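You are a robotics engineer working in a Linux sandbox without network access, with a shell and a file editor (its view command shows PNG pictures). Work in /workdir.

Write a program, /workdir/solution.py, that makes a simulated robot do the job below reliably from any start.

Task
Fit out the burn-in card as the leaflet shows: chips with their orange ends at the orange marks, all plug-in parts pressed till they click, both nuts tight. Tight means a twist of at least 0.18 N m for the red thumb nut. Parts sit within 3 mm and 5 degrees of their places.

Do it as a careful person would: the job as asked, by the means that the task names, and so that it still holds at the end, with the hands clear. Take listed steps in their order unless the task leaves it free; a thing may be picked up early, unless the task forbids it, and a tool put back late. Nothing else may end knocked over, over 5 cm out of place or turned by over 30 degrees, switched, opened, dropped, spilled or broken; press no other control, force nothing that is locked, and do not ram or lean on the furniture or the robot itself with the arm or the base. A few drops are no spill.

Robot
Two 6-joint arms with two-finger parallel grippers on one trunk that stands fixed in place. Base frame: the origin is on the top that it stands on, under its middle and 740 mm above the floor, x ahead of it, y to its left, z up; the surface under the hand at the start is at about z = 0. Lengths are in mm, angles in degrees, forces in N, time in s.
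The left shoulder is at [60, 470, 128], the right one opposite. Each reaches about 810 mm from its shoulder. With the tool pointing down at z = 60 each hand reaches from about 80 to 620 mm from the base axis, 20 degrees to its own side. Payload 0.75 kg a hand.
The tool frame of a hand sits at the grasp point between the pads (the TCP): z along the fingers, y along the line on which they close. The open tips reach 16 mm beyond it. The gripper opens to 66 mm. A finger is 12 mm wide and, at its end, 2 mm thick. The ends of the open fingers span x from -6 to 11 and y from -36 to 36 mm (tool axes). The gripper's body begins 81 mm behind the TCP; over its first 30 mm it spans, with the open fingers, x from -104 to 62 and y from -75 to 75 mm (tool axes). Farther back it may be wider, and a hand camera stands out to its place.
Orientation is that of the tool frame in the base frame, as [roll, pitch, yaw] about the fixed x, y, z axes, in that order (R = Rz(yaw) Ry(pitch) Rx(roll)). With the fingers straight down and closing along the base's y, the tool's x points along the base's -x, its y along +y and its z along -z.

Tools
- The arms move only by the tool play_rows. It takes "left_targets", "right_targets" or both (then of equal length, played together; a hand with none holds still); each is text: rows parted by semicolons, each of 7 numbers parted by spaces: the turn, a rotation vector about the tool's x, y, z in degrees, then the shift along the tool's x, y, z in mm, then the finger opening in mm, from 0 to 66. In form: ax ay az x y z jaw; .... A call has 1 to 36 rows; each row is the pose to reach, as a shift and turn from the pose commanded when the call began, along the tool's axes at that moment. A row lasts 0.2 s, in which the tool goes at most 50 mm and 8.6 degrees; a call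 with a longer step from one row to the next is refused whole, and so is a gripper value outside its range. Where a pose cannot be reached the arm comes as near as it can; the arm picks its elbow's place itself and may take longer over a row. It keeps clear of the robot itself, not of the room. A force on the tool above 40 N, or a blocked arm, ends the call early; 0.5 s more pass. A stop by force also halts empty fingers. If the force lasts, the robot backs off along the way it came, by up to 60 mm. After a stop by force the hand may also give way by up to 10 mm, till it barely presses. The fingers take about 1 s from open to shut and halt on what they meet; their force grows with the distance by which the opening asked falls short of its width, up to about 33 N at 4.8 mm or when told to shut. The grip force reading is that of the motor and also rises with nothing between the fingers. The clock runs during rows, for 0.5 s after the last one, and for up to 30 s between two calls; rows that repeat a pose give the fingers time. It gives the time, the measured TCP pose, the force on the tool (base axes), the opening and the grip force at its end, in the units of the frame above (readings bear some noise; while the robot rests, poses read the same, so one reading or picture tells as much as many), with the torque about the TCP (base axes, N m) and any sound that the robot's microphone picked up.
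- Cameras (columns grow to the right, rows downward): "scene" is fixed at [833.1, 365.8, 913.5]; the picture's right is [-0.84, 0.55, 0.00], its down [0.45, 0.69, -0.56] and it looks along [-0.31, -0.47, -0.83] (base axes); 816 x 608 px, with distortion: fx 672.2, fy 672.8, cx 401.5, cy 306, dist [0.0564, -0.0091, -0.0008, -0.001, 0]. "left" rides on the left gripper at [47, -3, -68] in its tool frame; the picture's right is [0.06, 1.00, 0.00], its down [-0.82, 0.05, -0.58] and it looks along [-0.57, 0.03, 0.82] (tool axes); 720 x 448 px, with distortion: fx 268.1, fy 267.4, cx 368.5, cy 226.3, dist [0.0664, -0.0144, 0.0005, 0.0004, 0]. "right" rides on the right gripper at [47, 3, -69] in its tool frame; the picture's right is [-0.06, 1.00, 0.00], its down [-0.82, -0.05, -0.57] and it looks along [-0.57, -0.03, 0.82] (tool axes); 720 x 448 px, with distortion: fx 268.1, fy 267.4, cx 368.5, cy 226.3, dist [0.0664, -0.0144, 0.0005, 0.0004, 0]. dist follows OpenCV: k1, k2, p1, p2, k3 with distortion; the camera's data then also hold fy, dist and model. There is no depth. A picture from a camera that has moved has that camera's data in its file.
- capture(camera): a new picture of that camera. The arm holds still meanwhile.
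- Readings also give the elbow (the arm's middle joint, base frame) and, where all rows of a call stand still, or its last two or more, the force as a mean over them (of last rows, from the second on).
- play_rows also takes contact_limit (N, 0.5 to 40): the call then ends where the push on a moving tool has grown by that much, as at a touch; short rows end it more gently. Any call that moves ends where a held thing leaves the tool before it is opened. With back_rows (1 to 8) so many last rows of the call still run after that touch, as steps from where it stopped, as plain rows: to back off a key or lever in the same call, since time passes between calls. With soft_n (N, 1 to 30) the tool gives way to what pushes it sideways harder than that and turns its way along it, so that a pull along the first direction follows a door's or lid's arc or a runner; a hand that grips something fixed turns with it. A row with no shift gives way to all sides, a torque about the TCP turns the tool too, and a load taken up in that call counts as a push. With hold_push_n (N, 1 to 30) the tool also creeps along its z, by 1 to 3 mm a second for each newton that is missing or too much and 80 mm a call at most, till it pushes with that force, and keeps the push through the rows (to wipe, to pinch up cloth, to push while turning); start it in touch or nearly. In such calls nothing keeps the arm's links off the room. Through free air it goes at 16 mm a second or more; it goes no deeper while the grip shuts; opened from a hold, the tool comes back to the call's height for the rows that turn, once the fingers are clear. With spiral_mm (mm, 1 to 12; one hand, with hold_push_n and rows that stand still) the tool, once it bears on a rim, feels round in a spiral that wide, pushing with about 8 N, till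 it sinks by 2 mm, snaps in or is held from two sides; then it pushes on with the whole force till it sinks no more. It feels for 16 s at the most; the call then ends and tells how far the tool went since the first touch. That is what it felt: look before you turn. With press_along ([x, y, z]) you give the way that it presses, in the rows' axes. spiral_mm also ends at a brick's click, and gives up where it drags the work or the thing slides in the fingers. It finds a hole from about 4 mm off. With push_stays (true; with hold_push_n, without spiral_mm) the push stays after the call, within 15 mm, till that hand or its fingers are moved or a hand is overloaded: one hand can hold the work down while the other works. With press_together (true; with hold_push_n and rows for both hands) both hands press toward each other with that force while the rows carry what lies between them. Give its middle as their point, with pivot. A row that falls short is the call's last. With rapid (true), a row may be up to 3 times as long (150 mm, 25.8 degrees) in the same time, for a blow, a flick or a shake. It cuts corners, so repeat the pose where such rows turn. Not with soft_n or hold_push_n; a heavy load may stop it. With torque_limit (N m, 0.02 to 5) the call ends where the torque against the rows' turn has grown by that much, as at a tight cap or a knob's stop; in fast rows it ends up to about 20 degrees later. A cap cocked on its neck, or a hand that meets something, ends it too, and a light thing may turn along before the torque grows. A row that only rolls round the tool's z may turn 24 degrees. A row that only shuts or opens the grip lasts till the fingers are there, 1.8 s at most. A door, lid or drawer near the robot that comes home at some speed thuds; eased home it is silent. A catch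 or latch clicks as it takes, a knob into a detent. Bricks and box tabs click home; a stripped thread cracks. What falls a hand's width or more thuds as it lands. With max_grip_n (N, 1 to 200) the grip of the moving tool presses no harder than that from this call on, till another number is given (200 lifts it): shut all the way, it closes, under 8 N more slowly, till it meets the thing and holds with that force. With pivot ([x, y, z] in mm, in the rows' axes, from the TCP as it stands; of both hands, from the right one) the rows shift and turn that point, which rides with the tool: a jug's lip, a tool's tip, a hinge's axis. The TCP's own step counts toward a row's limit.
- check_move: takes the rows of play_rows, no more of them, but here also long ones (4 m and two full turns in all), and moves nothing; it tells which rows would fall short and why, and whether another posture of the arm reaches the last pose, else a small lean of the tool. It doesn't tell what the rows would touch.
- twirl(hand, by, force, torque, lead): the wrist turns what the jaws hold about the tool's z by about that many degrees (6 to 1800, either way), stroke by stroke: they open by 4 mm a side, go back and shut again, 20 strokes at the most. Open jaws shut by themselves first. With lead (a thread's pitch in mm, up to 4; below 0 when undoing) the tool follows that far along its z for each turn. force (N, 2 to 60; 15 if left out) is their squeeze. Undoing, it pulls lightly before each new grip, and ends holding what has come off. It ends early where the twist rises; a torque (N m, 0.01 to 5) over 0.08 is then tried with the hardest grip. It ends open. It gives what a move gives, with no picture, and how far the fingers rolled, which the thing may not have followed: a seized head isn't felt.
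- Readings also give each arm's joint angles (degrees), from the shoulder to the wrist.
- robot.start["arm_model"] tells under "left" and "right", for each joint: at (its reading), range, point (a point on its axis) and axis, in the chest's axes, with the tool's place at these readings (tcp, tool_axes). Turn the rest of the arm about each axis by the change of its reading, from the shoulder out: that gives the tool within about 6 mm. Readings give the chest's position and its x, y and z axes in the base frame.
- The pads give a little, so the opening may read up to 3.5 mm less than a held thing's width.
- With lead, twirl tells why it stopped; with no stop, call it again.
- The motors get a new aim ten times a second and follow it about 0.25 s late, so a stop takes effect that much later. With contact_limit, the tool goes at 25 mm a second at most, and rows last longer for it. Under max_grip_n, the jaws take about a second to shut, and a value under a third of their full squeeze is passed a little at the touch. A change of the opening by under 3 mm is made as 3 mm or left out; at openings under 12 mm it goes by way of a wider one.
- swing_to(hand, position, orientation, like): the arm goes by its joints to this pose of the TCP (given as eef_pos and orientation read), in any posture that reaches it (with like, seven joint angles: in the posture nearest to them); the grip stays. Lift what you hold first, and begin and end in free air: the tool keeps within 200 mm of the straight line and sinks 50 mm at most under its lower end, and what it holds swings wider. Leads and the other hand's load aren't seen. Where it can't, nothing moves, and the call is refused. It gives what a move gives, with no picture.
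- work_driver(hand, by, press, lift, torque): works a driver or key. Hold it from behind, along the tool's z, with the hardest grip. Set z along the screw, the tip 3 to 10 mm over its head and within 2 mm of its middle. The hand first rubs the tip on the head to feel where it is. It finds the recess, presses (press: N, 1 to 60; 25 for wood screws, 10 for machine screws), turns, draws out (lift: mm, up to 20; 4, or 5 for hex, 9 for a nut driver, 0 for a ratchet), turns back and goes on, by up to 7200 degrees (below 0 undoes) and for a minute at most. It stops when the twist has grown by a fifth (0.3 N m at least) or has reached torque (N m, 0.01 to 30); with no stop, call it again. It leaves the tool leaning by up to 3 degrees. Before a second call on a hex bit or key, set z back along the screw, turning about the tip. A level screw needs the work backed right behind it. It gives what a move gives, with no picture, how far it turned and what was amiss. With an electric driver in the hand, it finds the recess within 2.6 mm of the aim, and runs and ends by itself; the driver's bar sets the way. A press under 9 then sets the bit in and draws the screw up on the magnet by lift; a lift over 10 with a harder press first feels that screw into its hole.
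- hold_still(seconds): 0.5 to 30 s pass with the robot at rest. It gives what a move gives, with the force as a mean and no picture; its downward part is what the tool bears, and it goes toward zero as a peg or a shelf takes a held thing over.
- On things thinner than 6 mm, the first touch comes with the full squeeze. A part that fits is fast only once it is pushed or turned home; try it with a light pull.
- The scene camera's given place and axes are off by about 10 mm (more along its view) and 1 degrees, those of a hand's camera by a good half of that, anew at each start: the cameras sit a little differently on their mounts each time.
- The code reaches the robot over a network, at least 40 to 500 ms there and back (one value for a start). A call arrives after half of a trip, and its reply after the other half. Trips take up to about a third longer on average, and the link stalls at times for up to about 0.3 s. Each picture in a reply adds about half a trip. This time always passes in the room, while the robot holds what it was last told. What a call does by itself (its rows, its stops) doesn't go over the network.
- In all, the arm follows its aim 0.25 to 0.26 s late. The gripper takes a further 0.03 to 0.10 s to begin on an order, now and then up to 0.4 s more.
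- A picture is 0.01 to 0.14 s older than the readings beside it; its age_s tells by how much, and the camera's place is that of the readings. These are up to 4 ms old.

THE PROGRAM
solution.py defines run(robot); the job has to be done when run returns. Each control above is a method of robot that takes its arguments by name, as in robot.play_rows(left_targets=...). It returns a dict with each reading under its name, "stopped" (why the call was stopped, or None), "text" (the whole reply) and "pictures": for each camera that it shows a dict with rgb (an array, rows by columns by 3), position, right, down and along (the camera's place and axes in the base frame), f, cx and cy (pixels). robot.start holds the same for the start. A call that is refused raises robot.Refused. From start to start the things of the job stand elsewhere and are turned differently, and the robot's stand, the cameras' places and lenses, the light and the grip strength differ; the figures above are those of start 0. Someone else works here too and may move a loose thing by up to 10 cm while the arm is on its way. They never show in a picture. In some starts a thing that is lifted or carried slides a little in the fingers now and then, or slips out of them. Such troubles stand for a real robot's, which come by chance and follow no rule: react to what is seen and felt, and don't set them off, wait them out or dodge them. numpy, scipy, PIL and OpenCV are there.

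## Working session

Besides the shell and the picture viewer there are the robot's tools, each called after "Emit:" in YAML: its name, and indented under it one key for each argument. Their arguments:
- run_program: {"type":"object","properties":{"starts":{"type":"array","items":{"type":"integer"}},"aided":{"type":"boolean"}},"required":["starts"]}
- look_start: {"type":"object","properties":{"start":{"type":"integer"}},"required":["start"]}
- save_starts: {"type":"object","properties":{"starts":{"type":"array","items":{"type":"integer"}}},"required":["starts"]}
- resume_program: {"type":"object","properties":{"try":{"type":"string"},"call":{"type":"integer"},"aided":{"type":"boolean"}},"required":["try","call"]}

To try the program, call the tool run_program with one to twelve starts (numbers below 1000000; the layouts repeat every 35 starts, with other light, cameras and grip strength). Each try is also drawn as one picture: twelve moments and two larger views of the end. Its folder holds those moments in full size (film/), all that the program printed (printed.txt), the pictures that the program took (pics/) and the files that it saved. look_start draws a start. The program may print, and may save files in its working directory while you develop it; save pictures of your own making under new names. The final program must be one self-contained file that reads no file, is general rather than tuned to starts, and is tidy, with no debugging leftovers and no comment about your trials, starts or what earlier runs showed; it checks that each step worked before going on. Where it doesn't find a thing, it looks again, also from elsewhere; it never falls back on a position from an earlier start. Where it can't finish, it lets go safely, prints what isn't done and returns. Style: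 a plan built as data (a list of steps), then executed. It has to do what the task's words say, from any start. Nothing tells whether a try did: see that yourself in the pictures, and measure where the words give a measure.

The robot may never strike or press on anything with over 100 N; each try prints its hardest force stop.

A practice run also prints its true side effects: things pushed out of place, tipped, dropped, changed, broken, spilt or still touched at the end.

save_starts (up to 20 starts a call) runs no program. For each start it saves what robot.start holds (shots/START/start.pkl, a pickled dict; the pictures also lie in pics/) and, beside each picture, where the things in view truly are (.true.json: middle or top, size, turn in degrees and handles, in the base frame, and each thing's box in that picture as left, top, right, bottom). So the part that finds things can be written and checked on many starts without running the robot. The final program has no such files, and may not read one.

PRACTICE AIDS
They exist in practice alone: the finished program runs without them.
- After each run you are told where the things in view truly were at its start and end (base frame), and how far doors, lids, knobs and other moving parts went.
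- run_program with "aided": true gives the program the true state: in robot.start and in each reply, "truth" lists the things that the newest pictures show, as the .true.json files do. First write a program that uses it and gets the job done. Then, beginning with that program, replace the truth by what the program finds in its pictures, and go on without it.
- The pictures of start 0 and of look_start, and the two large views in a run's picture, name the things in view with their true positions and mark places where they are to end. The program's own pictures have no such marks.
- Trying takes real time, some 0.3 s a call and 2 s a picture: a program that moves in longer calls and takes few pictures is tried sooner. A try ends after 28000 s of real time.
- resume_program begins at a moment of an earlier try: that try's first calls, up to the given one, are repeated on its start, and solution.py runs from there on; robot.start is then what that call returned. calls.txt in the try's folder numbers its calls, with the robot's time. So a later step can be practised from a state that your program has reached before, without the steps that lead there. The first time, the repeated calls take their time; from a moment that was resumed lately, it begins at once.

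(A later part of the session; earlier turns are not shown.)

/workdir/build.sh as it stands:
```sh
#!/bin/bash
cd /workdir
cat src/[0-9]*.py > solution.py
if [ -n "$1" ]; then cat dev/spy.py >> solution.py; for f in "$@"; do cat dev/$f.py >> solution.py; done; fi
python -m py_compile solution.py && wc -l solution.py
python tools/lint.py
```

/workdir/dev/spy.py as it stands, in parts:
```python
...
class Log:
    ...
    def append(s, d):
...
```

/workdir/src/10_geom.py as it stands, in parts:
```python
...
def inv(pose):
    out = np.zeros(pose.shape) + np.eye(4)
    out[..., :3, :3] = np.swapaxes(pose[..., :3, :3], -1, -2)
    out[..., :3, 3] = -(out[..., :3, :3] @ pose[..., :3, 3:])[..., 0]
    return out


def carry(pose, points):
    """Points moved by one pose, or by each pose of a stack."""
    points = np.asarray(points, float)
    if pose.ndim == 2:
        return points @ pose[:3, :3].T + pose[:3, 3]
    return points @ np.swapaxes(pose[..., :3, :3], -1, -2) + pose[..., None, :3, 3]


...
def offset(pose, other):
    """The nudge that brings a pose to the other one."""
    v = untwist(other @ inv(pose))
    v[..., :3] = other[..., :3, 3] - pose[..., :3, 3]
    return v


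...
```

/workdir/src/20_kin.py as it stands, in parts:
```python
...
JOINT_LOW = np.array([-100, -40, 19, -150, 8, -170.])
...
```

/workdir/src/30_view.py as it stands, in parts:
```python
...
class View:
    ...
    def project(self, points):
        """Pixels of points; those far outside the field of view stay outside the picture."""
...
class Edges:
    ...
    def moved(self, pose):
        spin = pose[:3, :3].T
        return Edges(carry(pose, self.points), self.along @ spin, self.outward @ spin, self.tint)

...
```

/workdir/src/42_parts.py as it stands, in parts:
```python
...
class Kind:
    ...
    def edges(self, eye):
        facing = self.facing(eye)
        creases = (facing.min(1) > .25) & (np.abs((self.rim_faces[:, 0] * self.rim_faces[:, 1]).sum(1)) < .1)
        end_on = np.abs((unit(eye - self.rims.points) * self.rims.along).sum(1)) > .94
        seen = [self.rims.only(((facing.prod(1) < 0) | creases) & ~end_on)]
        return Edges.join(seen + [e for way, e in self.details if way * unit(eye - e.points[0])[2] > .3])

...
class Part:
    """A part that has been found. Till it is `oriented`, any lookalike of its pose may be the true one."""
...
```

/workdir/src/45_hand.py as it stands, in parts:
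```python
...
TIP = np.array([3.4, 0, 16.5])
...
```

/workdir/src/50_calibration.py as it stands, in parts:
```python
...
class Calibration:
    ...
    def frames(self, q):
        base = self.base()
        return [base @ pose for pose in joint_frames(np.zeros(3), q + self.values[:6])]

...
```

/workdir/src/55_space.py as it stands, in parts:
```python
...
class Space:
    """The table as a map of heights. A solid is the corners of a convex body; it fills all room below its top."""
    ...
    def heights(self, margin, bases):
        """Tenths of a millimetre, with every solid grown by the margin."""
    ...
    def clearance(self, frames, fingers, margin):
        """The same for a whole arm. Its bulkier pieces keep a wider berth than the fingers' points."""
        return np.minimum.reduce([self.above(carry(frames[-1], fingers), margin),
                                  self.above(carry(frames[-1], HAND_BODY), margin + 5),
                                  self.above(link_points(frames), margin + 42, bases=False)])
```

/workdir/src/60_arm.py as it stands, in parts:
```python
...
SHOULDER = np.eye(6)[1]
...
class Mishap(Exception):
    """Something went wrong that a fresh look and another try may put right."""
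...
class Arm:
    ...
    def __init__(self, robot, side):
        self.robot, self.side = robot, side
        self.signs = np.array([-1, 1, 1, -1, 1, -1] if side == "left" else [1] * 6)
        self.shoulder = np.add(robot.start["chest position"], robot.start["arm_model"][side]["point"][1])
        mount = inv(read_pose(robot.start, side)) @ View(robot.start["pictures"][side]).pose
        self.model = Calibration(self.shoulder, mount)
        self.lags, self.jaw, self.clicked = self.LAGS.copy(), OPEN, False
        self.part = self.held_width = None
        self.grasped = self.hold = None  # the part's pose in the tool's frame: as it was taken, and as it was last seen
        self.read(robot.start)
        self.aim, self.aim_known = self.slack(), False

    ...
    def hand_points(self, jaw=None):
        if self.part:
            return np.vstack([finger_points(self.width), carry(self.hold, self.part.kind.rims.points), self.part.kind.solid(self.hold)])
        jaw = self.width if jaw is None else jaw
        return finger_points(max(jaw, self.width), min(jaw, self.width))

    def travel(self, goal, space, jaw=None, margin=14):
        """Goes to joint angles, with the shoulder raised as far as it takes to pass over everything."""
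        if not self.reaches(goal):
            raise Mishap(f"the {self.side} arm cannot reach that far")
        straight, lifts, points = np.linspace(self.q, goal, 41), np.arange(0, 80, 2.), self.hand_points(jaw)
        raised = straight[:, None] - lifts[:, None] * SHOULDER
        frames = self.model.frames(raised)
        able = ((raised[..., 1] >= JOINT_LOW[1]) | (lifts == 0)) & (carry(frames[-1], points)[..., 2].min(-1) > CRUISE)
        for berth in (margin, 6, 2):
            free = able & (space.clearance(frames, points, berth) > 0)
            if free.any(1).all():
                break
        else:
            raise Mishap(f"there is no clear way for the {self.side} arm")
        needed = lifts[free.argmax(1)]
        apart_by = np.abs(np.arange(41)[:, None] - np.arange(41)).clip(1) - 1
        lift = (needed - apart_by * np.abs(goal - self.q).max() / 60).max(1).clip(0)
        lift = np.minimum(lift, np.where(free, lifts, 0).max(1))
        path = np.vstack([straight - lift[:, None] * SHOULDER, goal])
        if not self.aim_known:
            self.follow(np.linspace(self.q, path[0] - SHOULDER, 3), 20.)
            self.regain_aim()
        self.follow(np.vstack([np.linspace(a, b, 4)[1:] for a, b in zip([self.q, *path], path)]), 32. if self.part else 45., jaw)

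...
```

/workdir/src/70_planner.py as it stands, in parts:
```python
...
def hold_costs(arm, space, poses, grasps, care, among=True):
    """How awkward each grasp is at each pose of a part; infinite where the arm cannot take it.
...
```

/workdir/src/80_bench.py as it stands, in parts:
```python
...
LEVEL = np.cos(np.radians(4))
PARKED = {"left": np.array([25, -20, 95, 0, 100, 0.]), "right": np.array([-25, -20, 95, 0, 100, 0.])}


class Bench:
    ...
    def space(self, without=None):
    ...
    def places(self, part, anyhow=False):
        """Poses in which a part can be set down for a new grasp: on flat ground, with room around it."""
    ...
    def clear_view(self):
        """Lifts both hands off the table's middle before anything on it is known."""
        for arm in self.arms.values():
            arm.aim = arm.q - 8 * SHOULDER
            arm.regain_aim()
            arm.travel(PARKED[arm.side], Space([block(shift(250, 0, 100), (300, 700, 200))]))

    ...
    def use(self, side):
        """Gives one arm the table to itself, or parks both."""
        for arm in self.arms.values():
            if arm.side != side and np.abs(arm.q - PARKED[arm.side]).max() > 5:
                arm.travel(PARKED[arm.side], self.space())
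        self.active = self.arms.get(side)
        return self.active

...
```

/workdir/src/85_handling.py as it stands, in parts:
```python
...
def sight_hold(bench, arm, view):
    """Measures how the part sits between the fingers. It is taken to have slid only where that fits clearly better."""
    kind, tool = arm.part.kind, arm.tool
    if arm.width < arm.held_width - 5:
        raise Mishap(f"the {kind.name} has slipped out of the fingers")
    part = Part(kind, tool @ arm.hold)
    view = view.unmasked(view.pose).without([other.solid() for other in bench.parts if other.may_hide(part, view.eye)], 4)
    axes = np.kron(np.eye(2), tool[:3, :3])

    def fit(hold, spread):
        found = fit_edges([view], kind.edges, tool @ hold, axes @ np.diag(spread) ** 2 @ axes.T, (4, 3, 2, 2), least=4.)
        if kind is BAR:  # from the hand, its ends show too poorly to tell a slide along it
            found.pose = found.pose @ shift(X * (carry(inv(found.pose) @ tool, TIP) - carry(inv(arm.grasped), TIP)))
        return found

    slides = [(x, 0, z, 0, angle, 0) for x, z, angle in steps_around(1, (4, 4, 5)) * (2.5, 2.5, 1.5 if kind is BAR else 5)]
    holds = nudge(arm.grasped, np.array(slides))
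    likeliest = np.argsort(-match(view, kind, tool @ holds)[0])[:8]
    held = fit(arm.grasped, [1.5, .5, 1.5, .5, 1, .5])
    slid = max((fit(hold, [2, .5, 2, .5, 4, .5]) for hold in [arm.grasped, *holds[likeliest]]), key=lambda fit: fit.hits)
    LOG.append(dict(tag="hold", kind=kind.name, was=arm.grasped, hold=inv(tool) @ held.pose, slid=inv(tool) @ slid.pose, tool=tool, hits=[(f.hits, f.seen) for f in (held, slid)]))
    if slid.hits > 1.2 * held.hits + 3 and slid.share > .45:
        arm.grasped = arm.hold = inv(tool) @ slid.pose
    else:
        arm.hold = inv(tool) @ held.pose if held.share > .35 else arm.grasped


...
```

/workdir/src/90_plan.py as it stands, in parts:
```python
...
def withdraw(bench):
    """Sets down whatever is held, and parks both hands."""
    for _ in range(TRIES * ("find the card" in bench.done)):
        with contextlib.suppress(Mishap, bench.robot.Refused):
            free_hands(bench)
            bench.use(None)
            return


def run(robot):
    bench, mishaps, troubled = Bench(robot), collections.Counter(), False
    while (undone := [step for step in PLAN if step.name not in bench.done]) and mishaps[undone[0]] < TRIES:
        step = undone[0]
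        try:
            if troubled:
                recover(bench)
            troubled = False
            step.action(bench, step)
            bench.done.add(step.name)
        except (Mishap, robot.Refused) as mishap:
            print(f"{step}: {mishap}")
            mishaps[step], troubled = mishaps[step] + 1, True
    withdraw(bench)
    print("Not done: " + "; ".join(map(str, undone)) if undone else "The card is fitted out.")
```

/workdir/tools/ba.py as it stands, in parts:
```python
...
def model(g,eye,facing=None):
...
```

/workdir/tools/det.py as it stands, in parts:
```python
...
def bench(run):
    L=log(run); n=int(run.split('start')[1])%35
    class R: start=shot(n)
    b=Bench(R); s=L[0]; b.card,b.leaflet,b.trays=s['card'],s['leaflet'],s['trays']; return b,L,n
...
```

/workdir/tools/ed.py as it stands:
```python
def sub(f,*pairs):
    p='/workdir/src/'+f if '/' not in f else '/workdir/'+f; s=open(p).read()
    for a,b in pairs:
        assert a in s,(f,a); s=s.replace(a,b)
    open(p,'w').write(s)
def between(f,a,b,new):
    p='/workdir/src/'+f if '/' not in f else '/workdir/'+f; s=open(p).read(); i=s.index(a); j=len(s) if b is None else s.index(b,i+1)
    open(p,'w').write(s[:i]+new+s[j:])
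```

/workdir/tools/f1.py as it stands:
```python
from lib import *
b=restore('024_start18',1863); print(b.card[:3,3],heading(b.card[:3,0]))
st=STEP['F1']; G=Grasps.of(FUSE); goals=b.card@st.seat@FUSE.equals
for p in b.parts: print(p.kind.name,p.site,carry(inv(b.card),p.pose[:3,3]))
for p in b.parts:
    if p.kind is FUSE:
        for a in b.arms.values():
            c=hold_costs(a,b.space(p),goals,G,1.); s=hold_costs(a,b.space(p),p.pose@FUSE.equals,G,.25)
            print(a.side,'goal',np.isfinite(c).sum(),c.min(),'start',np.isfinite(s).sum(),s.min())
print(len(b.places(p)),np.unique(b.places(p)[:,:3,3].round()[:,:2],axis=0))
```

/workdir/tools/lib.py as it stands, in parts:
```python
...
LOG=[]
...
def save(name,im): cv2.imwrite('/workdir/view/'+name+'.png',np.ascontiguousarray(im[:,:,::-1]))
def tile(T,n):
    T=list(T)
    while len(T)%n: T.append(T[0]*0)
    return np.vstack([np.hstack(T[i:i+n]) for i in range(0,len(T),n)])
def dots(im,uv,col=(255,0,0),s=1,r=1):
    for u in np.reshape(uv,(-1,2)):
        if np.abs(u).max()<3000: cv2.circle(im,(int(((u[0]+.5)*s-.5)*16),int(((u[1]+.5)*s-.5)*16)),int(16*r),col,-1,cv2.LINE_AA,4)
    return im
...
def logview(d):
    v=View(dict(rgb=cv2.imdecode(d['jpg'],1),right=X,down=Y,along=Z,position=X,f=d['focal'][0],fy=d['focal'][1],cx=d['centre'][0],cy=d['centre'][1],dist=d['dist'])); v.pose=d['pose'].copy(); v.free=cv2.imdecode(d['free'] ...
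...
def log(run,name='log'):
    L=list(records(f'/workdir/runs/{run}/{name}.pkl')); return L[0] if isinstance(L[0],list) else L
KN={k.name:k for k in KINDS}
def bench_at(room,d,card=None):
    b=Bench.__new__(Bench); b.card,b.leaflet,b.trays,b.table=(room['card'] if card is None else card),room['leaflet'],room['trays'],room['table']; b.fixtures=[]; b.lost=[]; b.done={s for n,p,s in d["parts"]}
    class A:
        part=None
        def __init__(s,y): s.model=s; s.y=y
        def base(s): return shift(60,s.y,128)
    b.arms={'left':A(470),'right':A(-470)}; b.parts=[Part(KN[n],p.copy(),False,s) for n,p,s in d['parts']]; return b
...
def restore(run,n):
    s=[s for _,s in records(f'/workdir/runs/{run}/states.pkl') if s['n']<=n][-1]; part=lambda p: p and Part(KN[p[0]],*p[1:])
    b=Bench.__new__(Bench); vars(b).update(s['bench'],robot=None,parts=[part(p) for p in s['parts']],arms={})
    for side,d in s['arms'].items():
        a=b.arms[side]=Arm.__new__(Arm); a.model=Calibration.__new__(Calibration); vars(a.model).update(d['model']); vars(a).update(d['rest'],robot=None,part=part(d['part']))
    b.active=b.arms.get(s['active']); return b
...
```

```bash
cd /workdir/tools && python f1.py | grep goal; cat ../src/20_kin.py; grep -h "move fuse.*final" ../runs/024*/trace.txt | cut -c1-120 | awk '{print $(NF-2),$(NF-1)}' | tr '\n' ';'
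```

```text
left goal 0 inf start 260 0.24818772243719414
right goal 276 0.3621393574723818 start 0 inf
left goal 0 inf start 418 0.19180642850280216
right goal 276 0.3621393574723818 start 0 inf

# ---------------------------------------------------------------- kinematics

JOINT_AXES = (2, 1, 1, 2, 1, 2)
LINKS = shift([(0, 0, 0), (59.55, 0, 300), (0, 0, 200), (0, 0, 100), (0, 0, 0), (0, 0, 199.75)])
JOINT_LOW = np.array([-100, -40, 19, -150, 8, -170.])
JOINT_HIGH = np.array([100, 68, 160, 150, 122, 170.])


def joint_frames(shoulder, q):
    """The frame of each joint after its turn, and last that of the tool."""
    pose, frames = shift(shoulder), []
    for k, axis in enumerate(JOINT_AXES):
        frames.append(pose @ turn(axis, q[..., k]))
        pose = frames[-1] @ LINKS[k]
    return frames + [pose]


def forward(shoulder, q):
    return joint_frames(shoulder, q)[-1]


def inverse(shoulder, tool):
    """Joint angles (elbow up, wrist unflipped) for tool pose(s); NaN where out of reach."""
    wrist = (tool @ inv(LINKS[5]))[..., :3, 3] - shoulder
    upper, fore = np.linalg.norm(LINKS[1, :3, 3]), LINKS[2, 2, 3] + LINKS[3, 2, 3]
    crook = np.arctan2(LINKS[1, 0, 3], LINKS[1, 2, 3])
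    span = np.linalg.norm(wrist, axis=-1)
    with np.errstate(invalid="ignore"):
        lift = np.arccos((upper ** 2 + span ** 2 - fore ** 2) / (2 * upper * span))
        bend = np.arccos((span ** 2 - upper ** 2 - fore ** 2) / (2 * upper * fore))
    q = [heading(wrist), np.degrees(np.arccos(wrist[..., 2] / span) - lift - crook), np.degrees(bend + crook)]
    rest = inv(turn(2, q[0]) @ turn(1, q[1] + q[2])) @ tool
    q += [heading(rest[..., :3, 2]), np.degrees(np.arccos(np.clip(rest[..., 2, 2], -1, 1))),
          np.degrees(np.arctan2(rest[..., 2, 1], -rest[..., 2, 0]))]
    return np.stack(q, -1)


def within_limits(q, margin=0.):
    return ((q >= JOINT_LOW + margin) & (q <= JOINT_HIGH - margin)).all(-1)


def stretch(q):
    """How unsteady the arm is for being stretched: 0 with a square elbow, and 1 when that is 20 degrees from straight."""
    return (1 / np.sin(np.radians(np.clip(q[..., 2] - 11, 5, 90))) - 1) ** 1.5 / 3


def jacobian(shoulder, q):
    """The tool's nudge for one degree of each joint, as columns."""
    return offset(forward(shoulder, q), forward(shoulder, q + .01 * np.eye(6))).T / .01


def joints_near(shoulder, q, tool):
    """Refines coarse joint angles by the finer reading of the tool's pose."""
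    slopes = jacobian(shoulder, q)
    return q + slopes.T @ np.linalg.solve(slopes @ slopes.T + .05 * np.eye(6), offset(forward(shoulder, q), tool))
15>15 c0.5;15>15 c0.7;0>0 c0.2;30>30 c1.2;30>30 c1.1;30>30 c1.5;0>0 c0.4;15>15 c0.7;15>15 c0.5;15>15 c0.5;15>15 c0.5;15>15 c0.6;0>0 c0.2;0>0 c0.3;0>0 c0.3;30>30 c1.2;0>0 c0.4;15>15 c0.6;
```

```bash
cd /workdir/tools && cat >> f1.py <<'E'
P=b.places(p,True); sp=b.space(p)
R={a.side:hold_costs(a,sp,P,G,.25).min(1) for a in b.arms.values()}
for xy in np.unique(P[:,:2,3].round(),axis=0):
    m=(np.abs(P[:,:2,3]-xy)<1).all(1); print(xy,[ '%d/%d'%(np.isfinite(R[s][m]).sum(),m.sum()) for s in R], np.isfinite(R['left'][m]+R['right'][m]).sum())
H=sp.heights(0,True)[450:1450,250:1000].astype(np.float32); im=cv2.applyColorMap((np.sqrt(H/H.max())*255).astype(np.uint8),cv2.COLORMAP_JET)[...,::-1].copy()
dots(im,P[:,:2,3]+(0,500),(255,255,255),1,4); save('a',np.ascontiguousarray(im.transpose(1,0,2)[::-1,::-1]))
E
python f1.py | tail -20
```

```text
[ 248. -393.] ['0/60', '60/60'] 0
[ 248. -319.] ['0/60', '60/60'] 0
[248. 191.] ['60/60', '0/60'] 0
[248. 303.] ['60/60', '0/60'] 0
[291. 247.] ['60/60', '0/60'] 0
[ 308. -356.] ['0/60', '60/60'] 0
[315.  76.] ['60/60', '0/60'] 0
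[ 317. -242.] ['0/60', '60/60'] 0
[ 395. -298.] ['0/60', '60/60'] 0
[ 397. -368.] ['0/60', '60/60'] 0
[422. 145.] ['60/60', '0/60'] 0
[422. 285.] ['60/60', '0/60'] 0
[423. 215.] ['60/60', '0/60'] 0
[ 465. -295.] ['0/60', '60/60'] 0
[493. 145.] ['60/60', '0/60'] 0
[493. 285.] ['60/60', '0/60'] 0
[494. 215.] ['60/60', '0/60'] 0
[ 535. -292.] ['0/60', '60/60'] 0
[564. 145.] ['60/60', '0/60'] 0
[587.  69.] ['50/60', '0/60'] 0
```

View /workdir/view/a.png

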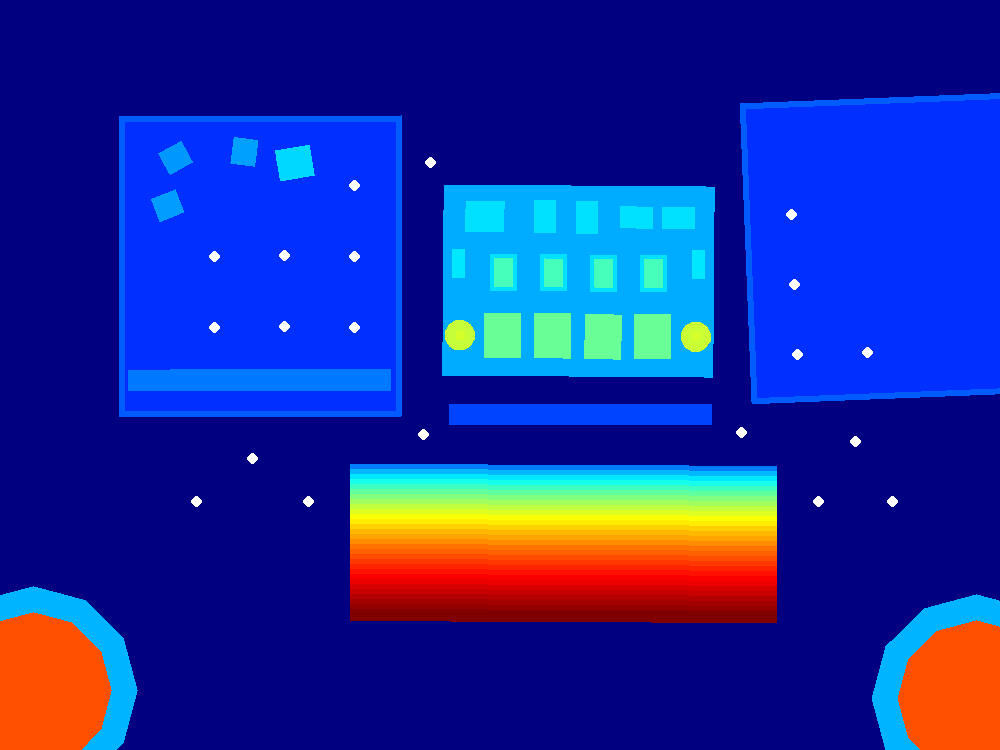

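```bash
cd /workdir/tools && python - <<'E'
from lib import *
for n0,n in ((793,797),(951,957)):
    b=restore('024_start2',n0); c=[d for d in log('024_start2','calls') if d['n']<=n][-1]
    a=b.arms['right']; a.q=c['q']; a.width=66; print(n,c['side'],c['q'],carry(a.tool,TIP))
    sp=b.space(); lifts=np.arange(0,80,2.); raised=a.q-lifts[:,None]*SHOULDER
    fr=a.model.frames(raised); pts=a.hand_points(66)
    print('fingers z',carry(fr[-1],pts)[...,2].min(-1)[:30].round())
    for berth in (14,6,2): print(berth,sp.clearance(fr,pts,berth)[:30].round())
    print(JOINT_LOW[1]-a.q[1])
E
```

```text
797 right [ 66.9   -4.28 144.92 -37.95  67.3  -70.91] [ 263.82 -367.91   38.77]
fingers z [ 21.  28.  34.  41.  48.  55.  62.  69.  76.  83.  90.  98. 105. 111. 116. 121. 126. 131. 136. 141. 146. 151. 155. 160. 165. 170. 174. 179. 184. 188.]
14 [ 7. 14. 20. 27. 34. 41. 48. 55. 61. 69. 76. 83. 88. 93. 97. 17. 20. 23. 16.  6.  9. 11. 14.  8. 10. 13. 15. 18. 20. 23.]
6 [ 15.  22.  28.  35.  42.  49.  56.  63.  70.  77.  84.  92.  99. 105. 110. 115. 120. 125.  30.  33.  30.  33.  36.  21.  24.  26.  23.  26.  28.  31.]
2 [ 19.  26.  32.  39.  46.  53.  60.  67.  74.  81.  88.  96. 103. 109. 114. 119. 124. 129. 134. 139.  38.  37.  40.  42.  44.  28.  27.  30.  32.  35.]
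-35.71667932670842
957 right [  0.63 -15.38 152.78  41.1   60.47 -48.79] [ 231.82 -329.42   42.14]
fingers z [ 20.  25.  31.  36.  42.  48.  54.  60.  66.  72.  78.  85.  91.  97. 104. 110. 117. 123. 130. 136. 143. 149. 155. 162. 168. 175. 181. 187. 193. 199.]
14 [  6.  11.  17.  22.  28.  34.  40.  46.  52.  58.  64.  71.  77.  83.  90.  96. 103.   9.  12.  15.  18.  11.  14.  16.  19.  18.  21.  22.  24.  27.]
6 [ 14.  19.  25.  30.  36.  42.  48.  54.  60.  66.  72.  79.  85.  91.  98. 104. 111. 117. 124. 130. 135.  25.  27.  30.  27.  29.  31.  32.  35.  37.]
2 [ 18.  23.  29.  34.  40.  46.  52.  58.  64.  70.  76.  83.  89.  95. 102. 108. 115. 121. 128. 134. 139. 143. 148.  32.  34.  33.  35.  37.  39.  41.]
-24.621637754677252
```

```bash
cd /workdir/tools && grep -n PARKED ../src/*.py ../dev/*.py | cut -c1-160; python - <<'E'
from ed import *
sub('80_bench.py',('''PARKED = {"left": np.array([25, -20, 95, 0, 100, 0.]), "right": np.array([-25, -20, 95, 0, 100, 0.])}
''',''),('arm.travel(PARKED[arm.side], Space(','arm.travel(arm.parked, Space('),
 ('''np.abs(arm.q - PARKED[arm.side]).max() > 5:
                arm.travel(PARKED[arm.side], self.space())''','''not arm.parks(arm.q):
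                arm.travel(arm.parked, self.space())'''))
sub('60_arm.py',('''        self.shoulder = np.add(''','''        self.parked = np.array([25. if side == "left" else -25., -20, 95, 0, 100, 0])
        self.shoulder = np.add('''),
 ('''    def travel(self, goal, space, jaw=None, margin=14):
        """Goes to joint angles, with the shoulder raised as far as it takes to pass over everything."""''',
  '''    def parks(self, q):
        return np.abs(q - self.parked).max() < 5

    def travel(self, goal, space, jaw=None, margin=14):
        """Goes to joint angles, with the shoulder raised as far as it takes to pass over everything; at need by a detour."""'''),
 ('''        else:
            raise Mishap(f"there is no clear way for the {self.side} arm")
''','''        else:
            if self.parks(self.q) or self.parks(goal):
                raise Mishap(f"there is no clear way for the {self.side} arm")
            self.travel(self.parked, space, jaw, margin)
            return self.travel(goal, space, jaw, margin)
'''))
sub('90_plan.py',('''        except (Mishap, robot.Refused) as mishap:
''','''        except Exception as mishap:  # whatever it is, the hands have to be freed
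'''),('contextlib.suppress(Mishap, bench.robot.Refused)','contextlib.suppress(Exception)'))
E
cat >> lib.py <<'E'
_restore=restore
def restore(run,n):
    b=_restore(run,n)
    for s,a in b.arms.items(): a.parked=np.array([25. if s=="left" else -25.,-20,95,0,100,0])
    return b
E
cat plan2.py; cd ..; ./build.sh full
```

```text
../src/80_bench.py:6:PARKED = {"left": np.array([25, -20, 95, 0, 100, 0.]), "right": np.array([-25, -20, 95, 0, 100, 0.])}
../src/80_bench.py:79:            arm.travel(PARKED[arm.side], Space([block(shift(250, 0, 100), (300, 700, 200))]))
../src/80_bench.py:101:            if arm.side != side and np.abs(arm.q - PARKED[arm.side]).max() > 5:
../src/80_bench.py:102:                arm.travel(PARKED[arm.side], self.space())
from lib import *
# final-grasp choices for every seat at each card position, with the calibration of a logged run
src=open('/workdir/dev/spy.py').read(); exec(src[src.index('def restore'):src.index('STATES =')])
seen=set()
for run in sys.argv[1:]:
    s=[s for n,s in records(f'/workdir/runs/{run}/states.pkl') if n=='chip at U1'][0]; b=restore(s,None); b.parts=[]
    key=tuple((b.card[:2,3]/25).round())
    if key in seen: continue
    seen.add(key); out=[]
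    for st in PLAN:
        if st.kind is None: continue
        G=Grasps.of(st.kind); goals=b.card@st.seat@st.kind.equals; best=None
        for a in b.arms.values():
            C=hold_costs(a,b.space(),goals,G,1.); i,j=np.unravel_index(C.argmin(),C.shape); T=goals[i]@G.poses[j]
            if best is None or C[i,j]<best[0]: best=(C[i,j],a.side[0],np.degrees(np.arccos(np.clip(-T[2,2],-1,1))),a.model.joints(T)[2])
        out.append('%s:%s%d/%d/%.1f'%(st.name[-2:],best[1],round(best[2]),best[3],best[0])); b.parts.append(Part(st.kind,goals[0],True,st.name))
    print(run,b.card[:2,3].round(),' '.join(out))
2666 solution.py
undefined {} attrs {'ravel': 712}
unused []
```

```bash
cd /workdir/tools && python plan2.py $(ls ../runs | grep ^024); cat reslide.py; cat dropt.py | head -40
```

```text
024_start13 [485. -78.] U1:r0/79/0.3 U2:r0/67/0.4 U3:r15/69/0.6 U4:l15/58/0.8 U1:r0/78/0.1 U2:r0/66/0.1 U3:r15/67/0.3 U4:l15/57/0.5 ds:r0/55/0.5 S1:r5/81/0.3 S2:l10/63/0.5 R1:r0/61/0.2 R2:r15/64/0.3 R3:r15/49/0.7 R4:r30/52/1.1 F1:r15/66/0.4 F2:r15/57/0.5 K1:l45/55/1.7 J1:r30/60/0.9 J2:r30/40/1.6
024_start14 [485. -60.] U1:r0/78/0.4 U2:r0/65/0.4 U3:r15/68/0.6 U4:l15/57/0.8 U1:r0/77/0.1 U2:r0/64/0.2 U3:r15/66/0.3 U4:l15/56/0.5 ds:r15/73/0.5 S1:r5/80/0.3 S2:l10/62/0.5 R1:r0/60/0.2 R2:r15/63/0.4 R3:r15/48/0.7 R4:r30/50/1.1 F1:r15/65/0.4 F2:r15/55/0.5 K1:l45/54/1.7 J1:r30/61/1.0 J2:r30/39/1.8
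024_start15 [ 450. -187.] U1:r0/96/0.3 U2:r0/88/0.3 U3:r0/79/0.4 U4:r0/66/0.4 U1:r0/95/0.1 U2:r0/87/0.1 U3:r0/77/0.1 U4:r0/65/0.2 ds:r0/81/0.3 S1:r5/93/0.3 S2:r10/63/0.5 R1:r0/80/0.1 R2:r0/71/0.1 R3:r0/60/0.2 R4:r15/63/0.3 F1:r0/66/0.1 F2:r0/58/0.2 K1:r30/58/0.9 J1:r15/67/0.3 J2:r15/58/0.4
024_start16 [481. -95.] U1:r0/77/0.4 U2:r0/64/0.4 U3:r15/67/0.6 U4:l15/58/0.8 U1:r0/76/0.1 U2:r0/63/0.2 U3:r15/65/0.3 U4:l15/57/0.5 ds:r15/72/0.5 S1:r5/82/0.3 S2:l10/63/0.5 R1:r0/58/0.2 R2:r15/62/0.4 R3:r15/46/0.8 R4:r30/48/1.2 F1:r15/64/0.4 F2:r15/53/0.6 K1:l45/56/1.6 J1:r30/57/0.9 J2:r30/44/1.5
024_start2 [451.  -8.] U1:r0/79/0.3 U2:r0/65/0.4 U3:l15/67/0.6 U4:l0/65/0.4 U1:r0/78/0.1 U2:r0/63/0.2 U3:l15/65/0.3 U4:l0/64/0.2 ds:r15/73/0.5 S1:r5/83/0.3 S2:l5/71/0.3 R1:r0/63/0.2 R2:r15/65/0.3 R3:r15/50/0.7 R4:l15/63/0.4 F1:r0/53/0.3 F2:r15/57/0.5 K1:l15/52/0.5 J1:r30/59/0.9 J2:l30/52/1.0
024_start20 [ 485. -177.] U1:r0/97/0.3 U2:r0/89/0.3 U3:r0/79/0.4 U4:r0/66/0.4 U1:r0/95/0.1 U2:r0/87/0.1 U3:r0/78/0.1 U4:r0/65/0.2 ds:r0/81/0.3 S1:r5/94/0.3 S2:r10/63/0.5 R1:r0/81/0.1 R2:r0/72/0.1 R3:r0/61/0.2 R4:r15/64/0.3 F1:r0/67/0.1 F2:r0/59/0.2 K1:r30/58/0.9 J1:r15/68/0.3 J2:r15/58/0.4
024_start21 [ 460. -111.] U1:r0/87/0.3 U2:r0/77/0.4 U3:r0/64/0.4 U4:r15/67/0.6 U1:r0/86/0.1 U2:r0/76/0.1 U3:r0/63/0.2 U4:r15/65/0.3 ds:r0/68/0.3 S1:r5/89/0.3 S2:l20/63/0.7 R1:r0/70/0.1 R2:r0/58/0.2 R3:r15/62/0.4 R4:r15/45/0.8 F1:r0/55/0.3 F2:r15/65/0.4 K1:r45/48/2.0 J1:r15/53/0.5 J2:r30/59/0.9
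024_start22 [413. -40.] U1:r0/91/0.3 U2:r0/80/0.3 U3:r0/66/0.4 U4:r15/68/0.6 U1:r0/90/0.1 U2:r0/79/0.1 U3:r0/64/0.2 U4:l15/69/0.3 ds:r0/70/0.3 S1:r5/90/0.3 S2:l5/68/0.4 R1:r0/77/0.1 R2:r0/65/0.2 R3:r15/66/0.3 R4:r15/52/0.6 F1:r0/68/0.1 F2:r0/56/0.3 K1:l30/56/0.9 J1:r15/59/0.4 J2:r15/46/0.8
024_start6 [ 474. -113.] U1:r0/89/0.3 U2:r0/79/0.4 U3:r0/66/0.4 U4:r15/69/0.6 U1:r0/88/0.1 U2:r0/78/0.1 U3:r0/65/0.2 U4:r15/67/0.3 ds:r0/70/0.3 S1:r5/92/0.3 S2:r20/64/0.7 R1:r0/72/0.1 R2:r0/61/0.2 R3:r15/64/0.4 R4:r15/49/0.7 F1:r0/59/0.2 F2:r15/61/0.4 K1:r45/52/1.9 J1:r15/56/0.5 J2:r30/62/0.9
024_start8 [434. -24.] U1:r0/80/0.3 U2:r0/66/0.4 U3:l15/69/0.6 U4:l0/67/0.4 U1:r0/78/0.1 U2:r0/64/0.2 U3:l15/67/0.3 U4:l0/66/0.1 ds:r15/74/0.5 S1:r5/84/0.3 S2:l5/73/0.3 R1:r0/64/0.2 R2:r15/64/0.3 R3:l15/53/0.6 R4:l15/65/0.3 F1:r0/54/0.3 F2:r15/60/0.4 K1:l15/55/0.5 J1:r30/58/0.9 J2:l30/55/1.0
from lib import *
# re-run sight_hold offline on logged holds that were (or would be) accepted as slides
for run in sys.argv[1:]:
    A=log(run); V={d['n']:d for d in A if d.get('tag')=='view'}
    for d in A:
        if d.get('tag')!='hold' or d['n'] not in V: continue
        (h,hs),(s,ss)=d['hits']; old=s>1.2*h+3 and s/max(ss,1)>.45
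        if d['kind']=='clamp bar' or not (old or s>h+4): continue
        class Ar: pass
        a=Ar(); a.part=Part(KN[d['kind']],None); a.tool=d['tool']; a.grasped=d['was']; a.width=a.held_width=20
        del LOG[:]; sight_hold(a,logview(V[d['n']])); e=LOG[-1]; new=a.grasped is not d['was']
        if old or new: print(run[1:],d['n'],d['kind'][:9],old,new,offset(d['was'],e['slid'])[[0,2,4]].round(1),d['hits'],e['hits'])
from lib import *
# dropt.py KIND RUN:a:b ... : candidates from the search views between two calls
kind=[k for k in KINDS if k.name.startswith(sys.argv[1])][0]; T=[]
for a in sys.argv[2:]:
    run,lo,hi=a.split(':'); A=log(run); room=[d for d in A if d.get('tag')=='room'][0]
    V=[d for d in A if d.get('tag')=='view' and int(lo)<=d['n']<=int(hi) and 'search' in (d['who2'],d['who3'])]
    groups=[]
    for d in V:
        if d['who2']=='search': groups.append([])
        if groups: groups[-1].append(d)
    for g in groups[:3]:
        b=bench_at(room,g[0]); views=[logview(d) for d in g]; del LOG[:]; t=time.time()
        C=sorted(candidates(b,views,[kind]),key=lambda c:-c[0])
        print(run,[d['n'] for d in g],'seeds',len(LOG),'%.0fs'%(time.time()-t),[(round(float(s),2),carry(inv(b.card),p.pose[:3,3]).round().tolist()) for s,p in C[:3]])
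        for s,p in C[:1]:
            v=(showing(views,p.pose[:3,3],1) or views)[0]; T.append(draw(v,kind,[p.pose],45,3,text='%s %d %.2f'%(run[4:],g[0]['n'],s)))
if T: save('a',tile(T,4))
```

```bash
cd /workdir/tools && cat > reslide.py <<'E'
from lib import *
# re-run sight_hold offline on logged holds that were (or would be) accepted as slides
for run in sys.argv[1:]:
    A=log(run); V={d['n']:d for d in A if d.get('tag')=='view'}; room=[d for d in A if d.get('tag')=='room'][0]
    for d in A:
        if d.get('tag')!='hold' or d['n'] not in V: continue
        (h,hs),(s,ss)=d['hits']; old=s>1.2*h+3 and s/max(ss,1)>.45
        if d['kind']=='clamp bar' or not (old or s>h+3): continue
        class Ar: pass
        a=Ar(); a.part=Part(KN[d['kind']],None); a.tool=d['tool']; a.hold=a.grasped=d['was']; a.width=a.held_width=20
        del LOG[:]; sight_hold(bench_at(room,V[d['n']]),a,logview(V[d['n']])); e=LOG[-1]; new=a.grasped is not d['was']
        if old or new: print(run[4:],d['n'],d['kind'][:6],V[d['n']]['who'][:7],int(old),int(new),offset(d['was'],e['slid'])[[0,2,4]].round(0),str(d['hits']+e['hits']).replace(', ','/').replace(')/(',' '))
E
ls ../runs | grep ^024 | xargs -P 4 -n 3 python reslide.py | sort -V
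```

```text
start2 1010 white  line_up 1 0 [ 1.  2. 11.] [(14/28 24/28 16/28 20/28)]
start2 1154 blue l line_up 1 1 [ 0. -1. -3.] [(23/28 31/36 23/28 31/36)]
start2 1225 fuse h set_dow 1 1 [ -2.   1. -14.] [(19/26 26/38 19/26 26/38)]
start2 1618 shorti put_asi 1 1 [2. 1. 4.] [(13/26 23/26 13/26 24/26)]
start6 1086 yellow line_up 1 1 [ 1. -1. 12.] [(16/24 23/24 16/24 23/24)]
start6 1266 yellow line_up 1 1 [-0.  3. -1.] [(31/45 42/45 31/45 43/45)]
start6 1435 blue l line_up 1 1 [-0.  0. -1.] [(23/28 31/35 23/28 31/35)]
start6 1711 relay line_up 1 0 [ 0.  0. -4.] [(25/35 34/37 26/35 34/37)]
start6 1795 shorti line_up 1 1 [ 1.  2. -1.] [(23/35 32/35 23/35 32/35)]
start13 1322 yellow entries 1 1 [-0. -0. -1.] [(33/45 45/45 32/45 45/45)]
start13 1954 shorti line_up 1 0 [ 1.  0. -1.] [(13/26 20/26 17/20 23/26)]
start13 1997 shorti line_up 1 1 [  2.  -0. -29.] [(18/26 26/38 18/26 27/38)]
start15 390 heat s line_up 1 1 [ 0.  4. -3.] [(29/61 43/44 29/61 43/44)]
start15 1209 fuse h set_dow 1 1 [ 4. 11. 25.] [(9/25 15/18 9/25 15/18)]
start16 1513 blue l line_up 0 1 [ 2. -2. -1.] [(23/28 28/33 23/28 31/35)]
start16 1521 blue l line_up 1 0 [ 2. -2. -0.] [(24/28 32/35 25/28 25/28)]
start16 1620 fuse h line_up 1 1 [ 1.  1. -4.] [(20/38 28/38 19/38 29/38)]
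start16 1708 fuse h line_up 1 1 [ 1.  2. -1.] [(16/38 38/38 16/38 38/38)]
start16 1902 shorti line_up 0 1 [0. 2. 8.] [(19/26 23/26 16/26 23/26)]
start16 2009 shorti entries 1 1 [-8. -9. -2.] [(10/26 20/26 9/12 14/20)]
start16 2046 shorti put_asi 1 1 [8. 9. 8.] [(9/26 23/26 10/26 23/26)]
start16 2122 shorti put_asi 1 1 [2. 3. 3.] [(14/26 22/26 14/26 23/26)]
start16 2155 shorti line_up 1 0 [-1. -0. -5.] [(17/26 24/32 15/20 15/20)]
start16 2174 shorti entries 1 0 [-0.  2.  4.] [(14/32 20/26 12/22 14/22)]
start18 255 chip line_up 0 1 [ 0.  0. -2.] [(54/71 67/71 54/71 68/71)]
start18 1259 thumb  entries 1 1 [-1.  0. -6.] [(24/50 33/50 24/50 33/50)]
start20 147 chip line_up 1 0 [0. 1. 2.] [(40/56 52/68 42/56 50/68)]
start20 186 chip line_up 1 1 [-0.  0.  2.] [(44/56 57/68 44/56 57/68)]
start22 161 chip line_up 1 1 [0. 3. 1.] [(24/56 42/69 25/56 48/63)]
start22 1084 thumb  line_up 1 1 [-1.  6.  9.] [(17/44 34/48 17/44 35/48)]
```

```bash
cd /workdir/tools && cat > hv3.py <<'E'
from lib import *
T=[]; x0,y0,x1,y1=290,100,450,250; s=2.2
for a in sys.argv[1:]:
    run,n=a.split(':'); L=log(run); V={d['n']:d for d in L if d.get('tag')=='view'}; k=int(n); v=logview(V[k])
    im=cv2.resize((255*(v.rgb[y0:y1,x0:x1]/255)**.6).astype(np.uint8),None,fx=s,fy=s,interpolation=cv2.INTER_CUBIC)
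    H=[d for d in L if d.get('tag')=='hold' and d['n']==k][0]
    for key,col in (('hold',(255,255,0)),('slid',(0,255,255))):
        P=H['tool']@H[key]; dots(im,v.project(KN[H['kind']].edges(carry(inv(P),v.eye)).moved(P).points)-(x0,y0),col,s,1.3)
    cv2.putText(im,a[4:],(5,20),0,.6,(255,0,0),2); T.append(im)
save('a',tile(T,4))
E
python hv3.py 024_start13:1997 024_start2:1225 024_start15:1209 024_start22:1084
```

```text
(no output)
```

View /workdir/view/a.png

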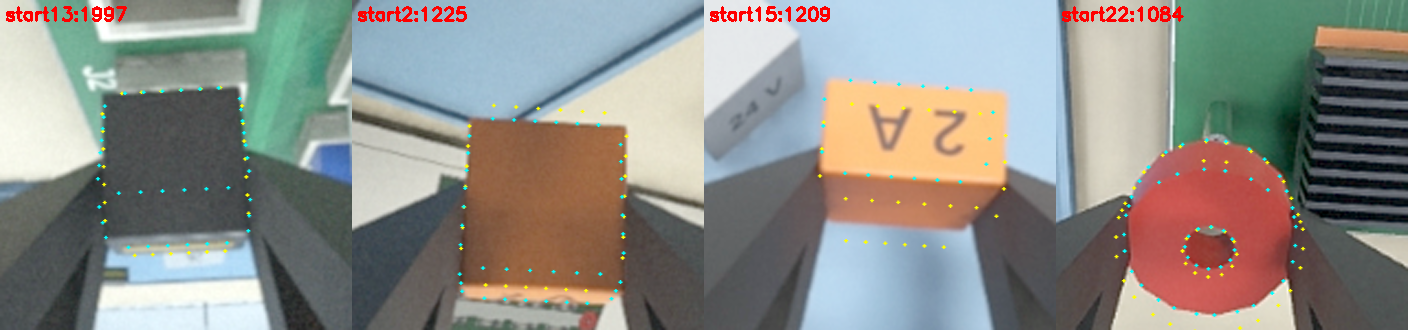

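```bash
cd /workdir/tools && python - <<'E'
from ed import *
sub('85_handling.py',
 ('''    slid = max((fit(hold, [2, .5, 2, .5, 4, .5]) for hold in [arm.grasped, *holds[likeliest]]), key=lambda fit: fit.hits)
''','''    slid = max((fit(hold, [2, .5, 2, .5, 4, .5]) for hold in [arm.grasped, *holds[likeliest]]), key=lambda fit: fit.hits * fit.share)
'''),
 ("if slid.hits > 1.2 * held.hits + 3 and slid.share > .45:","if slid.hits > 1.1 * held.hits + 3 and slid.share > max(held.share + .15, .45):"))
E
sed -i 's/if d\[.kind.\]==.clamp bar. or not (old or s>h+3)/if d["kind"]=="clamp bar" or not (old or s>h+2)/' reslide.py;  ls ../runs | grep ^024 | xargs -P 4 -n 3 python reslide.py | sort -V
```

```text
start2 1007 white  line_up 0 1 [ 4.  0. 23.] [(20/35 23/28 13/28 20/28)]
start2 1010 white  line_up 1 0 [ 1.  2. 11.] [(14/28 24/28 16/28 20/28)]
start2 1154 blue l line_up 1 0 [ 0. -1. -3.] [(23/28 31/36 23/28 31/36)]
start2 1225 fuse h set_dow 1 0 [ -2.   1. -14.] [(19/26 26/38 19/26 26/38)]
start2 1618 shorti put_asi 1 1 [2. 1. 4.] [(13/26 23/26 13/26 24/26)]
start6 153 chip entries 0 1 [-1.  1. -4.] [(54/71 62/69 54/71 63/69)]
start6 1054 yellow line_up 0 1 [-1. -2. -4.] [(19/24 24/24 19/24 24/24)]
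start6 1086 yellow line_up 1 1 [ 1. -1. 12.] [(16/24 23/24 16/24 23/24)]
start6 1266 yellow line_up 1 1 [-0.  3. -1.] [(31/45 42/45 31/45 43/45)]
start6 1435 blue l line_up 1 0 [-0.  0. -1.] [(23/28 31/35 23/28 31/35)]
start6 1711 relay line_up 1 1 [ 0.  0. -4.] [(25/35 34/37 26/35 34/37)]
start6 1795 shorti line_up 1 1 [ 1.  2. -1.] [(23/35 32/35 23/35 32/35)]
start13 1322 yellow entries 1 1 [-0. -0. -1.] [(33/45 45/45 32/45 45/45)]
start13 1834 relay line_up 0 1 [-0. -0.  3.] [(17/28 20/28 17/28 22/28)]
start13 1954 shorti line_up 1 0 [ 1.  0. -1.] [(13/26 20/26 17/20 23/26)]
start13 1997 shorti line_up 1 0 [  2.  -0. -29.] [(18/26 26/38 18/26 27/38)]
start15 390 heat s line_up 1 1 [ 0.  4. -3.] [(29/61 43/44 29/61 43/44)]
start15 1209 fuse h set_dow 1 1 [ 4. 11. 25.] [(9/25 15/18 9/25 15/18)]
start16 1521 blue l line_up 1 0 [ 2. -2. -0.] [(24/28 32/35 25/28 25/28)]
start16 1590 fuse h set_dow 0 1 [-2.  1.  7.] [(15/26 20/26 16/26 21/26)]
start16 1620 fuse h line_up 1 1 [ 1.  1. -4.] [(20/38 28/38 19/38 29/38)]
start16 1708 fuse h line_up 1 1 [ 1.  2. -1.] [(16/38 38/38 16/38 38/38)]
start16 1902 shorti line_up 0 1 [0. 2. 8.] [(19/26 23/26 16/26 23/26)]
start16 2009 shorti entries 1 0 [-8. -9. -2.] [(10/26 20/26 9/12 14/20)]
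start16 2046 shorti put_asi 1 1 [8. 9. 8.] [(9/26 23/26 10/26 23/26)]
start16 2122 shorti put_asi 1 1 [2. 3. 3.] [(14/26 22/26 14/26 23/26)]
start16 2155 shorti line_up 1 0 [-1. -0. -5.] [(17/26 24/32 15/20 15/20)]
start16 2174 shorti entries 1 0 [ 1.  3. 14.] [(14/32 20/26 12/22 14/16)]
start18 255 chip line_up 0 1 [ 0.  0. -2.] [(54/71 67/71 54/71 68/71)]
start18 1259 thumb  entries 1 1 [-1.  0. -6.] [(24/50 33/50 24/50 33/50)]
start20 147 chip line_up 1 0 [0. 1. 2.] [(40/56 52/68 42/56 50/68)]
start20 186 chip line_up 1 0 [-0.  0.  2.] [(44/56 57/68 44/56 57/68)]
start21 967 yellow entries 0 1 [0. 0. 3.] [(36/45 40/45 35/45 42/45)]
start21 1022 red lo line_up 0 1 [-0.  1. -1.] [(36/45 44/45 36/45 45/45)]
start22 161 chip line_up 1 1 [0. 3. 1.] [(24/56 42/69 25/56 48/63)]
start22 1084 thumb  line_up 1 1 [-1.  6.  9.] [(17/44 34/48 17/44 35/48)]
```

```bash
cd /workdir/tools && python - <<'E'
from ed import *
sub('85_handling.py',
 ('''    slid = max((fit(hold, [2, .5, 2, .5, 4, .5]) for hold in [arm.grasped, *holds[likeliest]]), key=lambda fit: fit.hits * fit.share)
''','''    slid = max((fit(hold, [2, .5, 2, .5, 4, .5]) for hold in [arm.grasped, *holds[likeliest]]),
               key=lambda fit: fit.hits * fit.share - .2 * np.linalg.norm(offset(tool @ arm.grasped, fit.pose)))
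'''),("slid.hits > 1.1 * held.hits + 3","slid.hits > 1.15 * held.hits + 3"))
E
ls ../runs | grep ^024 | xargs -P 4 -n 3 python reslide.py | sort -V
```

```text
start2 1007 white  line_up 0 1 [ 4.  0. 23.] [(20/35 23/28 13/28 20/28)]
start2 1010 white  line_up 1 0 [ 1.  3. 10.] [(14/28 24/28 16/28 20/28)]
start2 1154 blue l line_up 1 0 [ 0. -1. -3.] [(23/28 31/36 23/28 31/36)]
start2 1225 fuse h set_dow 1 0 [-1. -1. -1.] [(19/26 26/38 19/26 20/26)]
start2 1618 shorti put_asi 1 1 [2. 1. 4.] [(13/26 23/26 13/26 24/26)]
start6 1086 yellow line_up 1 1 [ 1. -1. 12.] [(16/24 23/24 16/24 23/24)]
start6 1266 yellow line_up 1 1 [-0.  3. -1.] [(31/45 42/45 31/45 43/45)]
start6 1435 blue l line_up 1 0 [-0.  0. -1.] [(23/28 31/35 23/28 31/35)]
start6 1711 relay line_up 1 1 [ 0.  0. -4.] [(25/35 34/37 26/35 34/37)]
start6 1795 shorti line_up 1 1 [ 1.  2. -1.] [(23/35 32/35 23/35 32/35)]
start13 1322 yellow entries 1 1 [-0. -0. -1.] [(33/45 45/45 32/45 45/45)]
start13 1954 shorti line_up 1 0 [ 1.  0. -1.] [(13/26 20/26 17/20 23/26)]
start13 1997 shorti line_up 1 0 [  2.  -0. -29.] [(18/26 26/38 18/26 27/38)]
start15 390 heat s line_up 1 1 [ 0.  4. -3.] [(29/61 43/44 29/61 43/44)]
start15 1209 fuse h set_dow 1 1 [ 5.  7. 21.] [(9/25 15/18 9/25 15/18)]
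start16 1521 blue l line_up 1 0 [ 2. -2. -0.] [(24/28 32/35 25/28 25/28)]
start16 1620 fuse h line_up 1 1 [ 1.  1. -4.] [(20/38 28/38 19/38 29/38)]
start16 1708 fuse h line_up 1 1 [ 1.  2. -1.] [(16/38 38/38 16/38 38/38)]
start16 1902 shorti line_up 0 1 [0. 2. 8.] [(19/26 23/26 16/26 23/26)]
start16 2009 shorti entries 1 0 [-8. -9. -2.] [(10/26 20/26 9/12 14/20)]
start16 2046 shorti put_asi 1 1 [8. 9. 8.] [(9/26 23/26 10/26 23/26)]
start16 2122 shorti put_asi 1 1 [2. 3. 3.] [(14/26 22/26 14/26 23/26)]
start16 2155 shorti line_up 1 0 [-1. -0. -5.] [(17/26 24/32 15/20 15/20)]
start16 2174 shorti entries 1 0 [ 1.  3. 14.] [(14/32 20/26 12/22 14/16)]
start18 255 chip line_up 0 1 [ 0.  0. -2.] [(54/71 67/71 54/71 68/71)]
start18 1259 thumb  entries 1 1 [-1. -0. -6.] [(24/50 33/50 24/50 33/50)]
start20 147 chip line_up 1 0 [0. 1. 2.] [(40/56 52/68 42/56 50/68)]
start20 186 chip line_up 1 0 [-0.  0.  2.] [(44/56 57/68 44/56 57/68)]
start21 1022 red lo line_up 0 1 [-0.  1. -1.] [(36/45 44/45 36/45 45/45)]
start22 161 chip line_up 1 1 [0. 3. 1.] [(24/56 42/69 25/56 48/63)]
start22 1084 thumb  line_up 1 1 [-1.  6.  9.] [(17/44 34/48 17/44 35/48)]
```

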